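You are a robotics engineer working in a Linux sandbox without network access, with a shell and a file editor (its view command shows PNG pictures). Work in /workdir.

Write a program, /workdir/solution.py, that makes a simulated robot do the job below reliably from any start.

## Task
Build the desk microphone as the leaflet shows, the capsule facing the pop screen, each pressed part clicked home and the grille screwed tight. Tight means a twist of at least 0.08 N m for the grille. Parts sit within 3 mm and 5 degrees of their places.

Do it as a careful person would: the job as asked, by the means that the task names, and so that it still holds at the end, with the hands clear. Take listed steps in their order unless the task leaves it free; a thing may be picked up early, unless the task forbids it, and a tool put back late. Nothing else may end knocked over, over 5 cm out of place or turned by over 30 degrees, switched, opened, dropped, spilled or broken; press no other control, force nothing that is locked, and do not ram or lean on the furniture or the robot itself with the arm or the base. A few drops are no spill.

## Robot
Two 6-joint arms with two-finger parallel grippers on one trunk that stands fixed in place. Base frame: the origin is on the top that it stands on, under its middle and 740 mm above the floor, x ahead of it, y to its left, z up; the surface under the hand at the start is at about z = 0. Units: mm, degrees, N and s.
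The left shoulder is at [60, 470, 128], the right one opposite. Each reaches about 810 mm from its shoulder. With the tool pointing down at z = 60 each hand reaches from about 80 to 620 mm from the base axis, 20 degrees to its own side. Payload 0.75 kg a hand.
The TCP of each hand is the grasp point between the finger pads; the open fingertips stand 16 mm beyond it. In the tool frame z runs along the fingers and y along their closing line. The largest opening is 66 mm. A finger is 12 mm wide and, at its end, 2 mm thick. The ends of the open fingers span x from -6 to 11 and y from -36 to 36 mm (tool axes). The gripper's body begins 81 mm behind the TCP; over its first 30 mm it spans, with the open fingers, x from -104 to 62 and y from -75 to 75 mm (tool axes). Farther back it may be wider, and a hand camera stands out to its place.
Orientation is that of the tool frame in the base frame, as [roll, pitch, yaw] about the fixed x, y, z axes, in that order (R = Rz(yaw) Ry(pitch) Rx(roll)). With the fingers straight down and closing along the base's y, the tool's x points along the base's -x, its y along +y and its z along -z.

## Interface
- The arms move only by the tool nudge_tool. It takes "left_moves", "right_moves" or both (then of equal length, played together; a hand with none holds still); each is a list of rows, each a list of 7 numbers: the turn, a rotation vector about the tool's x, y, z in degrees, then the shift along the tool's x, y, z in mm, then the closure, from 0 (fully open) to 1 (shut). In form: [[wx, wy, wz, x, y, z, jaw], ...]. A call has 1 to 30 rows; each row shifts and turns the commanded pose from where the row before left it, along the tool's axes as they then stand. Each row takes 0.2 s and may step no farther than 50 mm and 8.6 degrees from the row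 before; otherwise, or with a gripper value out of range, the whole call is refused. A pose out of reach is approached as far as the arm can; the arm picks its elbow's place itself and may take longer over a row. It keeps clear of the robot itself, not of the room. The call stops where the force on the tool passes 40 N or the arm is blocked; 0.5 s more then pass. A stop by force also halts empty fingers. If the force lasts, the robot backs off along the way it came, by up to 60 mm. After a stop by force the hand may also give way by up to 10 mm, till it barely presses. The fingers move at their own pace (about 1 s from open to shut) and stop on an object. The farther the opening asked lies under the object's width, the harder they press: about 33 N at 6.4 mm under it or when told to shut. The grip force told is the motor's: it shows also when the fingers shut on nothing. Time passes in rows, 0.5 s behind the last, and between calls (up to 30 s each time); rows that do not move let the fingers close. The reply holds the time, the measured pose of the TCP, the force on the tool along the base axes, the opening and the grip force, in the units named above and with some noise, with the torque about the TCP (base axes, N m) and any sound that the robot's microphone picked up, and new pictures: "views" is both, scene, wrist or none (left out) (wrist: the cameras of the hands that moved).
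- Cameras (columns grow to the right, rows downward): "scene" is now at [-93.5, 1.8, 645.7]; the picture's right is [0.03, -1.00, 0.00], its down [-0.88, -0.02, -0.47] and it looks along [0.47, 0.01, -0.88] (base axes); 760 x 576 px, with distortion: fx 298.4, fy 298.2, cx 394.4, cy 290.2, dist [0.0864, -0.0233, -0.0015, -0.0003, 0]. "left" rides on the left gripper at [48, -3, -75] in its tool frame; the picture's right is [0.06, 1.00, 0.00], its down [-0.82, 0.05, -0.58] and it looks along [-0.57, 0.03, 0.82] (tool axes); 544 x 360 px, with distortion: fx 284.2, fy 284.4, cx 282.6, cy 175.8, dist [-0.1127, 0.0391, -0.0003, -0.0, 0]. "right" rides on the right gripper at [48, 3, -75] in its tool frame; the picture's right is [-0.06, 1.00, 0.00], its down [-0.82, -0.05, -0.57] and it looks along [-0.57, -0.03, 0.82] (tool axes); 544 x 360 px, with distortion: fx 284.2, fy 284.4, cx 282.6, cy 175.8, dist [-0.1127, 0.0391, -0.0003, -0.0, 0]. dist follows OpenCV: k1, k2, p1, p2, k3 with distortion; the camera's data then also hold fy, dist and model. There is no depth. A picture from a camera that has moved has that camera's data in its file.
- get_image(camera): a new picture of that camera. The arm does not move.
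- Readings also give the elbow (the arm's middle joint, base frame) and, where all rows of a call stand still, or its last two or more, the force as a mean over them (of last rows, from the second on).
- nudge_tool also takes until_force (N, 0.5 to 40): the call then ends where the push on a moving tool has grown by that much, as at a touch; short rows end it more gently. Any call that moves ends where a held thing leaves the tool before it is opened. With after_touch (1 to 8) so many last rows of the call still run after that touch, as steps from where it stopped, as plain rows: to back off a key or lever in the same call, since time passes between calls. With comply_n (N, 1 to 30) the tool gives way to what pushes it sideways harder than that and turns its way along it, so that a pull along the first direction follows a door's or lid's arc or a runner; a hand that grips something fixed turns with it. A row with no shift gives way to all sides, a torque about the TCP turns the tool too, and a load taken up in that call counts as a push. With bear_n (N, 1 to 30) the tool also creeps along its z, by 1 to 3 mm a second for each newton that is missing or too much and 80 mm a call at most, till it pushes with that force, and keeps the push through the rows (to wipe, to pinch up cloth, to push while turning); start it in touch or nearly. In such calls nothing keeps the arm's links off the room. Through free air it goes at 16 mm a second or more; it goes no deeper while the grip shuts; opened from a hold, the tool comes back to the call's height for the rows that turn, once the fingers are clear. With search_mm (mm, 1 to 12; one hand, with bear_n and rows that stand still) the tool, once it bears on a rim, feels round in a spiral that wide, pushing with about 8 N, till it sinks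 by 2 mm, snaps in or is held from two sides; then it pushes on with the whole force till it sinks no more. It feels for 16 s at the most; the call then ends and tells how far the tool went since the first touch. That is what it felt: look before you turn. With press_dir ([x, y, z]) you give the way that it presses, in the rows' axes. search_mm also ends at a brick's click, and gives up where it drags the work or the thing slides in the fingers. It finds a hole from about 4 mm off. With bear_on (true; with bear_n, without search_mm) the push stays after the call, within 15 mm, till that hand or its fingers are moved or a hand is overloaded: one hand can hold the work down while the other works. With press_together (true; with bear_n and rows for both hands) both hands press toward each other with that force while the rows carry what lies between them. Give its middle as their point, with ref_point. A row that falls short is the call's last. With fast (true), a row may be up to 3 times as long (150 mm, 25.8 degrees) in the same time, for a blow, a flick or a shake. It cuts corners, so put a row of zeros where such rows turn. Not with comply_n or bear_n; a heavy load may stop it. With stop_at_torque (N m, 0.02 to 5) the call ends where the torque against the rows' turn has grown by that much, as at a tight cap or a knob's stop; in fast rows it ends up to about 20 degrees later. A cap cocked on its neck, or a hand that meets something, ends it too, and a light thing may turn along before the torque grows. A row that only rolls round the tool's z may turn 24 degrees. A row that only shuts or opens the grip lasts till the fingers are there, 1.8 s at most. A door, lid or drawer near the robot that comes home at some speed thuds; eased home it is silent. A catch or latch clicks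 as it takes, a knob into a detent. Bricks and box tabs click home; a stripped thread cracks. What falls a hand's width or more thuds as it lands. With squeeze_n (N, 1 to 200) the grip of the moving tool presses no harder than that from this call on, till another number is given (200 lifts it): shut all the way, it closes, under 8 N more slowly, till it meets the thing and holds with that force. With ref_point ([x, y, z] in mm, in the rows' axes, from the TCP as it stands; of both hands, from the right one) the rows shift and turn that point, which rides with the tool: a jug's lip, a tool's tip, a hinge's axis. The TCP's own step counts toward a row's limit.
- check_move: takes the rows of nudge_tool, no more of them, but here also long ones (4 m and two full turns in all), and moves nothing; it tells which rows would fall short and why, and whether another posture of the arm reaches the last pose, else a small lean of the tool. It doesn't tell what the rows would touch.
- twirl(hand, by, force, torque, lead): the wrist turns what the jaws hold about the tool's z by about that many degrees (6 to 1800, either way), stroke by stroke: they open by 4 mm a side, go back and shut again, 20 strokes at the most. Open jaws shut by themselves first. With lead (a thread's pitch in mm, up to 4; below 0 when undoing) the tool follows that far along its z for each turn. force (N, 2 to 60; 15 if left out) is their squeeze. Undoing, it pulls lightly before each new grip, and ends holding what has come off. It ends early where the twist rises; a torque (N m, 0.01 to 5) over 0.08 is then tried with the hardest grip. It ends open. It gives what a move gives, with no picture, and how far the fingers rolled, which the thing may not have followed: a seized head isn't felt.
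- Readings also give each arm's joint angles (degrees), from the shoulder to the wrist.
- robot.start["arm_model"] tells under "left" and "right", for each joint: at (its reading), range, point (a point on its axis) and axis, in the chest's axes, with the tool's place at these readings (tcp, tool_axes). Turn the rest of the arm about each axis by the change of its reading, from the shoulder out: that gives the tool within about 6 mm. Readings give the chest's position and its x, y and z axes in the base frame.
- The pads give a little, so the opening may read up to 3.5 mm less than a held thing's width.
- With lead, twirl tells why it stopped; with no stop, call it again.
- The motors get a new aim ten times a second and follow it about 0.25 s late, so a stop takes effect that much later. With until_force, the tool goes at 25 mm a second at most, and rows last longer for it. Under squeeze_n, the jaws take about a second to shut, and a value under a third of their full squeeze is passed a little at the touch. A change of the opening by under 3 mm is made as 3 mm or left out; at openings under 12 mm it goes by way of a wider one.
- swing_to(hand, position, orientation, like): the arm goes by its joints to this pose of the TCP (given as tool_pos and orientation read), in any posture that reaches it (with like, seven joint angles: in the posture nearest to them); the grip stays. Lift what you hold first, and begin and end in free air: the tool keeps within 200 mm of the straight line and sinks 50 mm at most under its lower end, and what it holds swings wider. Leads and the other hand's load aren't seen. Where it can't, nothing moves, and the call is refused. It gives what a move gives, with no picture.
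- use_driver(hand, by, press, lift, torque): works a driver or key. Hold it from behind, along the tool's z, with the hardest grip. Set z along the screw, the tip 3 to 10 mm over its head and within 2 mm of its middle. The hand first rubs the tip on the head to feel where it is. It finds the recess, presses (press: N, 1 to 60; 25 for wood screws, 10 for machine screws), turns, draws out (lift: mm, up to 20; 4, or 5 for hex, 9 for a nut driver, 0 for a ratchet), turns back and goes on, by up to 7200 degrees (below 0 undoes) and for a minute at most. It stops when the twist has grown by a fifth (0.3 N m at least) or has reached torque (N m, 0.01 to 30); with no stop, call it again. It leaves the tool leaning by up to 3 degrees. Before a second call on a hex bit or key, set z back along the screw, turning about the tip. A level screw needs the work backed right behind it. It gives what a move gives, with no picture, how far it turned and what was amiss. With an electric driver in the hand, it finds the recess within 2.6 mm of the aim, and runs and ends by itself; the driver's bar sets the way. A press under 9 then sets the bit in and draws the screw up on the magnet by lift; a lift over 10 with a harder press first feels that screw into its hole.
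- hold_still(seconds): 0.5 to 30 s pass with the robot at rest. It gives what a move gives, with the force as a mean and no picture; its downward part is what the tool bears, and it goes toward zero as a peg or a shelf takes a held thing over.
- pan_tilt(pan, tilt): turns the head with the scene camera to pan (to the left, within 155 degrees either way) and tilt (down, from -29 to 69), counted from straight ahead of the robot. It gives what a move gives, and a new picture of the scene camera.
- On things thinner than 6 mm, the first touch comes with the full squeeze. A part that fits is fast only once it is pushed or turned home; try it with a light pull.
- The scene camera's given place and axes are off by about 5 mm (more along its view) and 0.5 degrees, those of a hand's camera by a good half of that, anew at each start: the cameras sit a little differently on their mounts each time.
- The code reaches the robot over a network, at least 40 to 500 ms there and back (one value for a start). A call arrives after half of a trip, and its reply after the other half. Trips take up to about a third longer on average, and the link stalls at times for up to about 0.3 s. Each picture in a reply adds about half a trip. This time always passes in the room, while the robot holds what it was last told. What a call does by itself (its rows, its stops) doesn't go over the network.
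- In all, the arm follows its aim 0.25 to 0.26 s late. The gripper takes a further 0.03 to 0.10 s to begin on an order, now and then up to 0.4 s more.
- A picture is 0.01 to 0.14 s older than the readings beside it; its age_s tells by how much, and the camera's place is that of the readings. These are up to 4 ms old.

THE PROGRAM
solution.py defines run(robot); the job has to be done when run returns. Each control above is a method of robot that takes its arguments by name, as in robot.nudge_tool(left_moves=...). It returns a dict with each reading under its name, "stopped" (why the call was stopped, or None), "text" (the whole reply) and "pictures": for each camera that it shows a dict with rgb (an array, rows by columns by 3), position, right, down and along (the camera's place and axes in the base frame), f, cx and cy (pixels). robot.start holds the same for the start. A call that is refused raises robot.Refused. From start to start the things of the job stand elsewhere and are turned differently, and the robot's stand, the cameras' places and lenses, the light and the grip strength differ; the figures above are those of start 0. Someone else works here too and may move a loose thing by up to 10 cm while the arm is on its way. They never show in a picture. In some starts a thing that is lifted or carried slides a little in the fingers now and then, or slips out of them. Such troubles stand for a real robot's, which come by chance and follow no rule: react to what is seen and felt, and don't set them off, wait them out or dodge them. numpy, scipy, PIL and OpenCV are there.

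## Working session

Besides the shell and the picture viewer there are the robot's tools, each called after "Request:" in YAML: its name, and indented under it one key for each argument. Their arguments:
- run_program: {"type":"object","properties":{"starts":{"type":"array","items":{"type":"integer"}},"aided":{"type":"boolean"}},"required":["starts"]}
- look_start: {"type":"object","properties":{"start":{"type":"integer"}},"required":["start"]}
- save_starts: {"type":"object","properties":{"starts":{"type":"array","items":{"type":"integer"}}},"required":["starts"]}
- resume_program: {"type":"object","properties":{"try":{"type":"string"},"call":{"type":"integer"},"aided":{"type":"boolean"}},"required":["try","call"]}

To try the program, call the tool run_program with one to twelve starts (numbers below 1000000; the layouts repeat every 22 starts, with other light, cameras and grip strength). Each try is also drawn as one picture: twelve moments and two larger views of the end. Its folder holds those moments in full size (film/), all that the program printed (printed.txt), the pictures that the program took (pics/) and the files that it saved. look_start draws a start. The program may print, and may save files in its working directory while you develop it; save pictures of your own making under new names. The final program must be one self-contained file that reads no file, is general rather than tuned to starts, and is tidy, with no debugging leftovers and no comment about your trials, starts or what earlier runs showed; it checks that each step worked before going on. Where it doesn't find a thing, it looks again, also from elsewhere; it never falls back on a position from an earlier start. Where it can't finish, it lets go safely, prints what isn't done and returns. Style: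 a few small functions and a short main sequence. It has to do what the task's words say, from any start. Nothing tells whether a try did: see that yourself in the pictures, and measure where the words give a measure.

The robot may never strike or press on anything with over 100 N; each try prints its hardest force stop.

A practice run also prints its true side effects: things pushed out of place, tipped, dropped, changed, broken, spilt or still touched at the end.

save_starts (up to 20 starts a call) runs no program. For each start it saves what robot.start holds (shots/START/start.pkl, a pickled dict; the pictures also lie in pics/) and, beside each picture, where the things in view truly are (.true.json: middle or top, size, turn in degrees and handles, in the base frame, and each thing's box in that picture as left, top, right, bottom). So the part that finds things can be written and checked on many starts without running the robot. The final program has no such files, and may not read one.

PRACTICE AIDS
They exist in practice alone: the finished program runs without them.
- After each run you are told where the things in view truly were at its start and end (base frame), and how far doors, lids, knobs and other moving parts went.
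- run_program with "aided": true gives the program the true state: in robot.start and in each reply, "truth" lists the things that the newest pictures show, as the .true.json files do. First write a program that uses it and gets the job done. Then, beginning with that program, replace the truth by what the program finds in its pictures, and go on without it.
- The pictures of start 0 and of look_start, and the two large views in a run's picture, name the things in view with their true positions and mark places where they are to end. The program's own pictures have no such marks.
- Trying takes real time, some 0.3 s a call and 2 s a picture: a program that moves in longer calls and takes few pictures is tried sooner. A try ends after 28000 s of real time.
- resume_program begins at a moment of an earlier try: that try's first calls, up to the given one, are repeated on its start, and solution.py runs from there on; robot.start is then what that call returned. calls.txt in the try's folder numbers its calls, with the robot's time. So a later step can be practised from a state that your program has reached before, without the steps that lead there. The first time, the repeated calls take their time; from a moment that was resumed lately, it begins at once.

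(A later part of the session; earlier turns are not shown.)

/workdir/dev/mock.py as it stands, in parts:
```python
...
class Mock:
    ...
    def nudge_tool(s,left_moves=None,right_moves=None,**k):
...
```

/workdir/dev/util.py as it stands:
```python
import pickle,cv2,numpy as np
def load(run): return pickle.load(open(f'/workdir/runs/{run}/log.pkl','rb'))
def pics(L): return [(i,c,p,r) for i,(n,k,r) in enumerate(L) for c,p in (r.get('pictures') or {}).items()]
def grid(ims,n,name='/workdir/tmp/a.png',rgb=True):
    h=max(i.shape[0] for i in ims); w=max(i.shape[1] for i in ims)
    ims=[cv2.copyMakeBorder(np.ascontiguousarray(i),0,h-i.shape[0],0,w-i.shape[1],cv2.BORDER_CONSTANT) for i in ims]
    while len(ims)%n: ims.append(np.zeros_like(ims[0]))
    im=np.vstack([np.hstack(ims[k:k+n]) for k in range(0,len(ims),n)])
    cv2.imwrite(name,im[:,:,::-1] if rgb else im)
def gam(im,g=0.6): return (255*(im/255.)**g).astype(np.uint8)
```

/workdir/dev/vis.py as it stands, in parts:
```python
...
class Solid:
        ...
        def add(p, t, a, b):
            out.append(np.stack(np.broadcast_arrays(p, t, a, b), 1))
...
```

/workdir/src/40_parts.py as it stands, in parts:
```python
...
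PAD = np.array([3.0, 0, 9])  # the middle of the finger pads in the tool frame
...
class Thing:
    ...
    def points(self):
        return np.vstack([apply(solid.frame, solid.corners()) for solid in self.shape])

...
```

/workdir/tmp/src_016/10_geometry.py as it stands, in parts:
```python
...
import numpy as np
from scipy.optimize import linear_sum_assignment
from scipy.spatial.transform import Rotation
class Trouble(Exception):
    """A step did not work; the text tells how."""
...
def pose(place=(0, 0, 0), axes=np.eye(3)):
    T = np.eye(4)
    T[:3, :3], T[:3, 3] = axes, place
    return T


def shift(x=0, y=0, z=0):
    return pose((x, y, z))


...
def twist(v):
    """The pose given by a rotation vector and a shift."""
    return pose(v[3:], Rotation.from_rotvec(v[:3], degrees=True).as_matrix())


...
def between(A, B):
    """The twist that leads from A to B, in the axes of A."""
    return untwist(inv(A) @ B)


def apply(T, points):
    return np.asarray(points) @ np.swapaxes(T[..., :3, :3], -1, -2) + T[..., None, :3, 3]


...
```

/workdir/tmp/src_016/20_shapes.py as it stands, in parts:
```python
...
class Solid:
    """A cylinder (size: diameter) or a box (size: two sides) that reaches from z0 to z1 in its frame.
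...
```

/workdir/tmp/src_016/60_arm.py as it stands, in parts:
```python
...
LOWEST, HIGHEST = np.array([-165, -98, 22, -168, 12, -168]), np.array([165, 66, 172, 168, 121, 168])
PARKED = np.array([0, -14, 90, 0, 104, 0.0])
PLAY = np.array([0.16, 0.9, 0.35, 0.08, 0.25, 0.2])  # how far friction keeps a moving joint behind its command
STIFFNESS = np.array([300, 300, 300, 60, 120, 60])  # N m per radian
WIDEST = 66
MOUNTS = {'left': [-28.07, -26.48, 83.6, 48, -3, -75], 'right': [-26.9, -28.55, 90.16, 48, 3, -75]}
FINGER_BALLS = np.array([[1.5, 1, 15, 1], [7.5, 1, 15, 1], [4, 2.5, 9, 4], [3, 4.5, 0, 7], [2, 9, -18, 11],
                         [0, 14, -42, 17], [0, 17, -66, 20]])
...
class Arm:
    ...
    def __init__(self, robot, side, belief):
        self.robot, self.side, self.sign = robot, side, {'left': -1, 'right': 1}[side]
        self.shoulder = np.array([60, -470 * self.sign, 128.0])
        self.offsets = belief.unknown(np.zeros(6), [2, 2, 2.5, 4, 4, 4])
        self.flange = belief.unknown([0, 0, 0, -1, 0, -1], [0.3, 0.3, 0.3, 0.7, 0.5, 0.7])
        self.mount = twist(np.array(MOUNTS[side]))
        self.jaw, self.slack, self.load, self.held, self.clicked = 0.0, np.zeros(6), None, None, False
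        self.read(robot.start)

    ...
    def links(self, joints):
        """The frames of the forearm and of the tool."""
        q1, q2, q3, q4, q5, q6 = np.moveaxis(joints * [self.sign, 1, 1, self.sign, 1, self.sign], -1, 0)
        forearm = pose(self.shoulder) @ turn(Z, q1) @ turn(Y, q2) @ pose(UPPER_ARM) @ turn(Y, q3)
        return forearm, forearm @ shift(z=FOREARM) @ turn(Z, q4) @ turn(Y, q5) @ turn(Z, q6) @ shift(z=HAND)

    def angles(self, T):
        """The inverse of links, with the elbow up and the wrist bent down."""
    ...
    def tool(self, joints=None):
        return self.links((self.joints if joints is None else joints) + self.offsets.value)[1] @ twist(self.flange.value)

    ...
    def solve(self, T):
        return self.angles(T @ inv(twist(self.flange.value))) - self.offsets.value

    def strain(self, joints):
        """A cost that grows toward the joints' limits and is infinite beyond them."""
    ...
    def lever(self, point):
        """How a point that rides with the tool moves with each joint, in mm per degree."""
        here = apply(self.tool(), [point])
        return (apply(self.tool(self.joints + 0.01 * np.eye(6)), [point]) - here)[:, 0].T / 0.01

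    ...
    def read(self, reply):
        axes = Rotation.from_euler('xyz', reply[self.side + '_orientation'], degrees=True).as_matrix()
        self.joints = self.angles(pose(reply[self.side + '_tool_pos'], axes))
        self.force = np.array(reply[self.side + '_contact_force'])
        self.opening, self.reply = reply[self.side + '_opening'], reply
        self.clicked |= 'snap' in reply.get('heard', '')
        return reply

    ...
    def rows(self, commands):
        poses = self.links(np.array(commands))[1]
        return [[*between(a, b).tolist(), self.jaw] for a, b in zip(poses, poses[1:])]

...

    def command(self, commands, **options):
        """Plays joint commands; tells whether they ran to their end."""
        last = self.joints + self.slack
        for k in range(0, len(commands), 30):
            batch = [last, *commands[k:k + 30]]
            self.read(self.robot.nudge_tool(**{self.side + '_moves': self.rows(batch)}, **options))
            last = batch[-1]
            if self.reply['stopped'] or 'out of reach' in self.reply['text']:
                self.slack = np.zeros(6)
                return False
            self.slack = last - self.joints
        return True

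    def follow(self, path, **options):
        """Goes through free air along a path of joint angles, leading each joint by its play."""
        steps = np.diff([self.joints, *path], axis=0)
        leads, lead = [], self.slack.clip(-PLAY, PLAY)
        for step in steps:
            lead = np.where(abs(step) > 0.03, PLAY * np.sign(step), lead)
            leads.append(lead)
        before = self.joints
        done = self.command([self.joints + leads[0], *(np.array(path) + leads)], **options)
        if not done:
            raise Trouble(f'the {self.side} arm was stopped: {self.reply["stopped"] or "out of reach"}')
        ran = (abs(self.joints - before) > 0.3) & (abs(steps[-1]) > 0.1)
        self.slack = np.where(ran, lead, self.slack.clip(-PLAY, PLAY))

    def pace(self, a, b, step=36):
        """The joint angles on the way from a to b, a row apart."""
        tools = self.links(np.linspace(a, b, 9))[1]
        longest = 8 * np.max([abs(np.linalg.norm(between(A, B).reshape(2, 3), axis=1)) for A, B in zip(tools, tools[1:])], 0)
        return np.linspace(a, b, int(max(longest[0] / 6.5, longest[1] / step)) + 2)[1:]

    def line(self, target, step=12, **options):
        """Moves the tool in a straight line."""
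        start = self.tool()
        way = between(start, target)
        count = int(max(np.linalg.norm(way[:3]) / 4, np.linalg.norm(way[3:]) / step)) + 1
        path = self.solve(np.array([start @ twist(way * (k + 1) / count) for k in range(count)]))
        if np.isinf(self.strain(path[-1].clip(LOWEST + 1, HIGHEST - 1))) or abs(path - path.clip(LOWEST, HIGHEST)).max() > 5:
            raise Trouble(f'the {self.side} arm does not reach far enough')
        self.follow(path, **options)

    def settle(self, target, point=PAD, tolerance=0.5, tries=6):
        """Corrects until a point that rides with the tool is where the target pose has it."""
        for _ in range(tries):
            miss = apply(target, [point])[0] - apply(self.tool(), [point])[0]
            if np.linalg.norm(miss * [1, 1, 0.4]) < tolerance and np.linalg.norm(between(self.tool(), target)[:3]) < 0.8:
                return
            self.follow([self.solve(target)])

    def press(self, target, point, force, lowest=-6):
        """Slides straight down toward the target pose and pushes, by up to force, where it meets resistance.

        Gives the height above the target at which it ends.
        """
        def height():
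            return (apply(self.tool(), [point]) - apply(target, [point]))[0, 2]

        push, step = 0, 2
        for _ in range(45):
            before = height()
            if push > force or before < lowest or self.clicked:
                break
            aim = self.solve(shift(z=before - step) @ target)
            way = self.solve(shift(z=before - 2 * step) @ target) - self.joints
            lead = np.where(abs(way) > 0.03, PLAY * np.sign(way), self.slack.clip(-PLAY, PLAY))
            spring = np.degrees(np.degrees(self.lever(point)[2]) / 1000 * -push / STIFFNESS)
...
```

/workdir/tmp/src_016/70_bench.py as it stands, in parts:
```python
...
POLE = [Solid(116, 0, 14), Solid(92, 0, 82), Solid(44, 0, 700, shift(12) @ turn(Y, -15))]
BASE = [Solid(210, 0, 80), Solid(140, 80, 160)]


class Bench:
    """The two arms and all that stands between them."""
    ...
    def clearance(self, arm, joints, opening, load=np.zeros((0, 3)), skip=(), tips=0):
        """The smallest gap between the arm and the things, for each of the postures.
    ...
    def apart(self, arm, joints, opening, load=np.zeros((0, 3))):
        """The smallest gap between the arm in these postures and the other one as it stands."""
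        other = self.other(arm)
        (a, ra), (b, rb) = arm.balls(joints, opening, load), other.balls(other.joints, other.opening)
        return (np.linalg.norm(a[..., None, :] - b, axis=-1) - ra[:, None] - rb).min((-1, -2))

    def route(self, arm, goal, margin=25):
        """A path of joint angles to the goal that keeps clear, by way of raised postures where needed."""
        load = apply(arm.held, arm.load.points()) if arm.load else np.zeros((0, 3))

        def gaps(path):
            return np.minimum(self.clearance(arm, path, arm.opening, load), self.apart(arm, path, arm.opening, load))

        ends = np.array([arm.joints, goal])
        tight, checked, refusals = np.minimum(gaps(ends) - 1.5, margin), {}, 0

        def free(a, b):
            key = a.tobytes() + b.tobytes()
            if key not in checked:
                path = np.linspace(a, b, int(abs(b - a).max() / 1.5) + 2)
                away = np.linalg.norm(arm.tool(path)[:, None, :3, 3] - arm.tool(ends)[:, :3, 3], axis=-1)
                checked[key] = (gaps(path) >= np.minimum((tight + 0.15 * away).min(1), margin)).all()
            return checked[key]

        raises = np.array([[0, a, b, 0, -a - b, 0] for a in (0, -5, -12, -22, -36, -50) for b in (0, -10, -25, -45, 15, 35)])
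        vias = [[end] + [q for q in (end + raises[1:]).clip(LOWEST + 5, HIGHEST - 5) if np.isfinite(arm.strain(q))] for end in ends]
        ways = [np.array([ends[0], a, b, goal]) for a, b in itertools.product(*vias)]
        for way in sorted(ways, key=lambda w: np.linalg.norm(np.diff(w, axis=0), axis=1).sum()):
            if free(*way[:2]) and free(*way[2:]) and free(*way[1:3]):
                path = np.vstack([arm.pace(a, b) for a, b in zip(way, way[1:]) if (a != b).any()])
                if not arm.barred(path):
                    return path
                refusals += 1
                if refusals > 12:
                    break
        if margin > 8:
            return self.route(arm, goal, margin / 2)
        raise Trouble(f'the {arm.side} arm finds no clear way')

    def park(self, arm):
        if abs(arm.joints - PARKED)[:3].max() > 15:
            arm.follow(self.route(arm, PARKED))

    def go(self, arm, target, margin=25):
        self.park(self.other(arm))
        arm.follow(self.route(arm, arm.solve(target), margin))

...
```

```bash
cd /workdir; cp -r src tmp/src_021; python3 - <<'E'
import re
p='src/60_arm.py'; s=open(p).read()
a=s.index("    def command(self"); b=s.index("    def follow(self")
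s=s[:a]+'''    def command(self, commands, **options):
        """Plays joint commands; tells whether they ran to their end."""
        path = [self.joints + self.slack]
        for goal in commands:
            path.extend(self.pace(path[-1], goal, 45))
        for k in range(0, len(path) - 1, 30):
            batch = path[k:k + 31]
            self.read(self.robot.nudge_tool(**{self.side + '_moves': self.rows(batch)}, **options))
            stopped = self.reply['stopped'] or 'out of reach' in self.reply['text']
            self.slack = np.zeros(6) if stopped else batch[-1] - self.joints
            if self.load and ('left the tool' in str(stopped) or self.opening < 0.6 * self.width):
                part, self.load = self.load, None
                part.astray = True
                raise Trouble(f'the {part.name} slipped out of the fingers')
            if stopped:
                return False
        return True

'''+s[b:]
a=s.index("    def pace(self"); 
s=s[:a]+'''    def pace(self, a, b, step=36):
        """The joint angles on the way from a to b, a row apart."""
        tools = self.links(np.linspace(a, b, 9))[1]
        turned, shifted = 8 * np.max([np.linalg.norm(between(A, B).reshape(2, 3), axis=1)
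                                      for A, B in zip(tools, tools[1:])], 0)
        return np.linspace(a, b, int(max(5.5 * turned, shifted) / step) + 2)[1:]

    def line(self, target, step=12):
        """Moves the tool in a straight line."""
        start = self.tool()
        way = between(start, target)
        count = int(max(np.linalg.norm(way[:3]) / 4, np.linalg.norm(way[3:]) / step)) + 1
        path = self.solve(np.array([start @ twist(way * (k + 1) / count) for k in range(count)]))
        if abs(path - path.clip(LOWEST, HIGHEST)).max() > 5 or abs(np.diff([self.joints, *path], axis=0)).max() > 25:
            raise Trouble(f'the {self.side} arm does not reach far enough')
        self.follow(path)

    def settle(self, target, point=PAD, tolerance=0.6, away=Z):
        """Brings a point that rides with the tool to where the target pose has it.

        The joints stick, so every try backs away and comes in by the same stroke, aimed anew by the last miss.
        """
        goal = self.solve(target)
        back = self.solve(pose(10 * away) @ target) - goal
        play = PLAY * np.where(back > -0.01, 1, -1)
        aim = goal - play
        for gain in (1, 0.6, 0.6, 0.5, 0.5, 0.5, 0.5, 0):
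            stroke = [aim + share * back for share in (1, 0.5, 0.15, 0, 0)]
            if not self.command([self.joints + play, *[aim + back + 2.4 * play] * 2, *stroke]):
                raise Trouble(f'the {self.side} arm was stopped')
            miss = (apply(target, [point]) - apply(self.tool(), [point]))[0]
            miss -= 0.6 * (miss @ away) * away
            if np.linalg.norm(miss) < tolerance and np.linalg.norm(between(self.tool(), target)[:3]) < 1.5 * tolerance:
                return
            aim = aim + gain * (goal - self.joints)

    def press(self, point, depth, firm=0, force=0, beyond=5):
        """Lowers a point that rides with the tool by depth, or a little beyond, and gives what is left of depth.

        It stops at a click or a light resistance; within firm of the depth it pushes with up to force.
        """
        def height():
            return apply(self.tool(), [point])[0, 2]

        start, top = self.links(self.joints + self.slack)[1], height()
        sunk, push, step = 0, 0, 2.5
        self.clicked = False
        for _ in range(50):
            most = max(force * (depth - sunk < firm), LIGHT)
            if self.clicked or sunk > depth + beyond or push > most or self.force[2] > most + 4 > 20:
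                break
            spring = np.degrees(np.degrees(self.lever(point)[2]) / 1000 * -push / STIFFNESS)
            if not self.command([self.angles(shift(z=-sunk - step) @ start) + spring]):
                break
            gained = top - height() - sunk
            sunk += gained
            push = push + 4 if gained < 0.35 * step else max(push - 2.5 * max(gained - step, 0), 0)
            step = np.clip(min(1.5 * gained, (depth - sunk) / 2), 2, 7)
        return depth - sunk

    def relax(self):
        """Takes the spring out of the joints, bit by bit as long as they still push."""
        for _ in range(8):
            if self.force[2] > 5:
                self.command([self.joints + self.slack * max(1 - 0.8 / (abs(self.slack).max() + 1e-6), 0)])
        self.slack = self.slack.clip(-PLAY, PLAY)
        self.command([self.joints])

    def grip(self, opening, **options):
        self.jaw = float(np.clip(1 - opening / WIDEST, 0, 1))
        self.read(self.robot.nudge_tool(**{self.side + '_moves': [[0] * 6 + [self.jaw]]}, **options))


'''
s=s.replace("WIDEST = 66\n","WIDEST = 66\nLIGHT = 5  # N: the push that tells a part which is caught from one that slides\n")
s=s.replace("""        self.jaw, self.slack, self.load, self.held, self.clicked = 0.0, np.zeros(6), None, None, False
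""","""        self.jaw, self.slack, self.clicked = 0.0, np.zeros(6), False  # slack: the command less the reading
        self.load, self.held, self.width = None, None, 0  # what it holds, its pose in the tool and its width
""")
s=s.replace("def follow(self, path, **options):","def follow(self, path):").replace("""        done = self.command([self.joints + leads[0], *(np.array(path) + leads)], **options)
        if not done:
""","""        if not self.command([self.joints + leads[0], *(np.array(path) + leads)]):
""")
open(p,'w').write(s)

p='src/70_bench.py'; s=open(p).read()
a=s.index("    def route(self"); b=s.index("    def park(self")
s=s[:a]+'''    def route(self, arm, goal, margin=25):
        """A path of joint angles to the goal that keeps clear, by way of raised or drawn back postures where needed."""
        load = apply(arm.held, arm.load.points()) if arm.load else np.zeros((0, 3))
        ends = np.array([arm.joints, goal])

        def gaps(path):
            return np.minimum(self.clearance(arm, path, arm.opening, load), self.apart(arm, path, arm.opening, load))

        def clear(path):
            away = np.linalg.norm(arm.tool(path)[:, None, :3, 3] - arm.tool(ends)[:, :3, 3], axis=-1)
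            return gaps(path) >= np.minimum((tight + 0.15 * away).min(1), margin)

        tight = np.minimum(gaps(ends) - 1.5, margin)
        vias = np.vstack([PARKED, *(ends[:, None] + RAISES), *arm.solve(LIFTS @ arm.tool(ends)[:, None] @ RETREATS)])
        nodes = np.vstack([ends, vias[np.isfinite(arm.strain(vias)) & clear(vias)]])
        lengths, known, refusals = np.linalg.norm(nodes - nodes[:, None], axis=-1) + 5, set(), 0
        while refusals < 15:
            total, onward = dijkstra(lengths, indices=1, return_predecessors=True)
            if np.isinf(total[0]):
                break
            legs = [(0, onward[0])]
            while legs[-1][1] != 1:
                legs.append((legs[-1][1], onward[legs[-1][1]]))
            for a, b in sorted(set(legs) - known, key=min):
                if not clear(np.linspace(nodes[a], nodes[b], int(abs(nodes[a] - nodes[b]).max() / 1.5) + 2)).all():
                    break
                known.add((a, b))
            else:
                paths = [arm.pace(nodes[a], nodes[b]) for a, b in legs]
                path = np.vstack(paths)
                barred = arm.barred(path)
                if not barred:
                    return path
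                a, b = legs[np.searchsorted(np.cumsum([len(part) for part in paths]), barred[0] * len(path) - 0.5)]
                refusals += 1
            lengths[a, b] = lengths[b, a] = np.inf
        if margin > 8:
            return self.route(arm, goal, margin / 2)
        raise Trouble(f'the {arm.side} arm finds no clear way')

'''+s[b:]
s=s.replace("""BASE = [Solid(210, 0, 80), Solid(140, 80, 160)]
""","""BASE = [Solid(210, 0, 80), Solid(140, 80, 160)]
RAISES = np.array([[0, a, b, 0, -a - b, 0] for a in (0, -5, -12, -22, -36, -50) for b in (0, -10, -25, -45, 15, 35)])[1:]
LIFTS, RETREATS = np.array([(shift(z=up), shift(z=-back)) for up in (0, 40, 100, 200) for back in (0, 40, 100)][1:]).swapaxes(0, 1)
""")
open(p,'w').write(s)
p='src/10_geometry.py'; s=open(p).read()
s=s.replace("from scipy.optimize import linear_sum_assignment","from scipy.sparse.csgraph import dijkstra")
open(p,'w').write(s)
E
grep -n "line(" src/*.py
```

```text
src/20_shapes.py:63:    def outline(self, eye):
src/20_shapes.py:107:    def outline(self, eye):
src/20_shapes.py:118:def outline(shape, eye):
src/20_shapes.py:120:    lines = [solid.outline(eye) for solid in shape]
src/30_pictures.py:67:        p, t, w = outline(shape, eye)
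src/60_arm.py:154:    def line(self, target, step=12):
src/75_finding.py:65:        share = self.picture.trace(self.thing.shape, seen, self.cover)[3].sum() / outline(self.thing.shape, inv(seen)[:3, 3])[2].sum()
src/85_steps.py:41:    arm.line(tool @ shift(z=-12))
src/85_steps.py:43:    arm.line(tool)
src/85_steps.py:53:    arm.line(shift(z=25) @ arm.tool())
src/85_steps.py:63:    arm.line(arm.tool() @ shift(z=-BACK_OFF))
src/85_steps.py:72:    arm.line(shift(z=4) @ T @ inv(arm.held))
src/85_steps.py:101:        arm.line(target(height + 5), 8)
src/85_steps.py:129:    arm.line(tool)
```

```bash
cd /workdir; python3 - <<'E'
import re,glob,collections,numpy as np
R=collections.defaultdict(list)
for d in glob.glob('runs/016*')+glob.glob('runs/015*'):
    cur='cal'
    for l in open(d+'/dev.txt'):
        m=re.search(r'==== \d+ (.*)',l)
        if m: cur=m[1]
        m=re.search(r'fit\d+ (\S+) (.*) q=(\S+)',l)
        if m: R[cur,'held' if m[2]=='?' else 'foot' if m[2]=='foot' else 'part'].append(float(m[3]))
for c in dict.fromkeys(k[0] for k in R):
    print(c.ljust(14),*[f'{w} {np.percentile(R[c,w],[0,10,50,90]).round(2)}' for w in ('foot','part','held') if R.get((c,w))])
E
grep -n "==== 9" -A45 runs/016_start2/dev.txt | grep fit | cut -c1-150; grep -n "==== 9" -A30 runs/016_start3/dev.txt | grep fit | cut -c1-150; cat dev/fits.py
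```

```text
cal            foot [0.46 0.55 0.62 0.68]
gain knob      foot [0.39 0.44 0.62 0.85] part [0.37 0.55 0.73 0.88] held [0.44 0.51 0.61 0.64]
stem tube      foot [0.4  0.47 0.57 0.71] part [0.   0.32 0.61 0.74] held [0.   0.31 0.7  0.79]
rubber damper  foot [0.41 0.5  0.62 0.77] part [0.52 0.61 0.76 0.85] held [0.4  0.58 0.66 0.78]
bottom cup     foot [0.49 0.58 0.67 0.87] part [0.01 0.49 0.56 0.68] held [0.46 0.5  0.62 0.71]
circuit board  foot [0.54 0.57 0.62 0.67] part [0.36 0.47 0.59 0.68] held [0.33 0.46 0.6  0.68]
brass band     foot [0.4  0.46 0.52 0.6 ] part [0.63 0.67 0.75 0.83] held [0.6  0.65 0.74 0.8 ]
body sleeve    foot [0.4  0.46 0.55 0.65] part [0.06 0.72 0.79 0.86] held [0.33 0.7  0.83 0.86]
capsule deck   foot [0.   0.51 0.65 0.72] part [0.   0.47 0.54 0.6 ] held [0.46 0.49 0.54 0.58]
capsule        foot [0.1  0.21 0.5  0.62] part [0.13 0.34 0.57 0.65] held [0.07 0.22 0.51 0.64]
grille         foot [0.   0.   0.55 0.73] part [0.12 0.25 0.38 0.48] held [0.08 0.26 0.44 0.54]
pop screen     foot [0.   0.   0.62 0.76] part [0.12 0.49 0.71 0.84] held [0.26 0.39 0.59 0.68]
403-[460 609]   fit142 look grille q=0.46 d [-0.01 -0.01  0.   -0.01  4.55  4.27] prior [3.  0.2 0.2 0.6 6.3 6.1] 0.3s
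405-[465 615]   fit143 look grille q=0.37 d [-0.08 -0.07 -0.09 -0.6   0.3   0.78] prior [0.8 0.2 0.2 0.7 0.8 0.6] 0.2s
407-[470 622]   fit144 <genexpr> ? q=0.51 d [ 0.03  0.05  0.   -0.21 -0.04  0.36] prior [0.7 0.7 1.  0.8 0.6 1. ] 0.2s
408-[470 622]   fit145 <genexpr> ? q=0.51 d [-0.   -0.09  0.01 -0.7   0.11  0.3 ] prior [2.3 4.9 1.  3.9 1.5 3. ] 0.3s
409-[475 635]   fit146 <genexpr> ? q=0.54 d [ 0.01 -0.04  0.   -0.11  0.02 -0.05] prior [0.3 0.7 0.3 0.6 0.3 0.5] 0.2s
410-[475 635]   fit147 <genexpr> ? q=0.56 d [-0.   -0.16  0.   -0.42  0.1  -0.09] prior [2.3 4.9 1.  3.9 1.5 3. ] 0.3s
411-[475 635]   fit148 look foot q=0.00 d [-0.  0. -0. -0.  0.  0.] prior [0.2 0.2 0.3 0.8 0.8 0.8] 0.0s
413-[478 640]   fit149 <genexpr> ? q=0.52 d [-0.   -0.08  0.   -0.1   0.03 -0.01] prior [0.3 0.7 0.3 0.6 0.3 0.5] 0.2s
414-[478 640]   fit150 <genexpr> ? q=0.55 d [-0.01 -0.18  0.   -0.35  0.1  -0.03] prior [2.3 4.9 1.  3.9 1.5 3. ] 0.3s
415-[478 640]   fit151 look foot q=0.51 d [ 0.02 -0.01 -0.    0.06 -0.07  0.28] prior [0.2 0.2 0.3 0.8 0.8 0.8] 0.7s
432-[495 659]   fit152 <genexpr> ? q=0.48 d [ 0.01 -0.09 -0.   -0.05  0.06  0.18] prior [0.3 0.7 0.3 0.6 0.3 0.5] 0.2s
433-[495 659]   fit153 <genexpr> ? q=0.52 d [-0.07 -0.49 -0.01  0.29  0.02  0.4 ] prior [2.3 4.9 1.  3.9 1.5 3. ] 0.3s
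434-[495 659]   fit154 look foot q=0.37 d [ 0.02  0.03  0.02  0.05 -0.62 -0.61] prior [0.2 0.2 0.3 0.8 0.7 0.5] 0.7s
437-[500 666]   fit155 look foot q=0.45 d [-0.02 -0.01 -0.    0.14 -0.2  -0.33] prior [0.2 0.2 0.4 0.9 0.9 0.5] 0.4s
438-[501 668]   fit156 look grille q=0.58 d [ 0.02  0.34  0.   -0.1   0.04  0.04] prior [2.  2.  1.5 1.9 1.8 1.6] 0.3s
440-[506 678]   fit157 look foot q=0.68 d [-0.07  0.02  0.03 -0.77 -0.61 -0.07] prior [0.2 0.2 0.4 1.2 1.2 0.8] 0.9s
469-[504 701]   fit159 look grille q=0.42 d [-0.46 -0.    0.01 -0.04  6.01  7.2 ] prior [3.  0.2 0.2 0.5 6.3 6.1] 0.4s
472-[509 706]   fit160 look grille q=0.25 d [-0.05 -0.01  0.   -0.12 -0.11 -0.06] prior [0.7 0.2 0.2 0.6 0.8 0.7] 0.2s
476-[515 716]   fit161 look grille q=0.41 d [ 0.    0.02 -0.01  0.16  0.15 -0.07] prior [0.7 0.2 0.2 0.8 0.7 0.6] 0.0s
479-[520 723]   fit162 look grille q=0.24 d [-0.04 -0.02  0.   -0.02 -0.22  0.  ] prior [0.6 0.2 0.2 0.6 0.7 0.6] 0.2s
483-[526 734]   fit163 look grille q=0.40 d [0.01 0.01 0.   0.12 0.1  0.29] prior [0.6 0.2 0.2 0.7 0.7 0.5] 0.0s
486-[531 741]   fit164 look grille q=0.25 d [-0.03 -0.01 -0.   -0.07 -0.08 -0.09] prior [0.6 0.2 0.2 0.6 0.7 0.6] 0.2s
490-[537 752]   fit165 look grille q=0.48 d [ 0.    0.02 -0.02  0.21 -0.03 -0.03] prior [0.6 0.2 0.2 0.7 0.7 0.5] 0.0s
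493-[542 759]   fit166 look grille q=0.26 d [-0.02 -0.01 -0.   -0.09 -0.06 -0.11] prior [0.5 0.2 0.2 0.6 0.7 0.6] 0.2s
497-[548 770]   fit167 look grille q=0.48 d [-0.03  0.   -0.01  0.08 -0.01  0.05] prior [0.5 0.2 0.2 0.7 0.6 0.5] 0.0s
import sys,glob; sys.path.insert(0,'/workdir/dev')
from util import *
run=glob.glob(f'/workdir/runs/{sys.argv[1]}*')[0]; fs=sorted(glob.glob(run+'/fits/*.jpg'))
idx=eval(sys.argv[2]) if len(sys.argv)>2 else range(len(fs)); n=int(sys.argv[3]) if len(sys.argv)>3 else 6; sz=int(sys.argv[4]) if len(sys.argv)>4 else 270
ims=[cv2.imread(fs[k]) for k in idx if k<len(fs)]
grid([cv2.resize(i,None,fx=sz/400,fy=sz/400,interpolation=cv2.INTER_AREA) for i in ims],n,rgb=False)
```

```bash
cd /workdir; python3 - <<'E'
import sys,glob; sys.path.insert(0,'dev')
from util import *
ims=[cv2.imread(f'runs/{r}/fits/{k:03d}.jpg') for r,ks in (('016_start2',(142,143,144,146,151,156)),('016_start3',(159,160))) for k in ks]
grid(ims,4,rgb=False)
E
```

```text
(no output)
```

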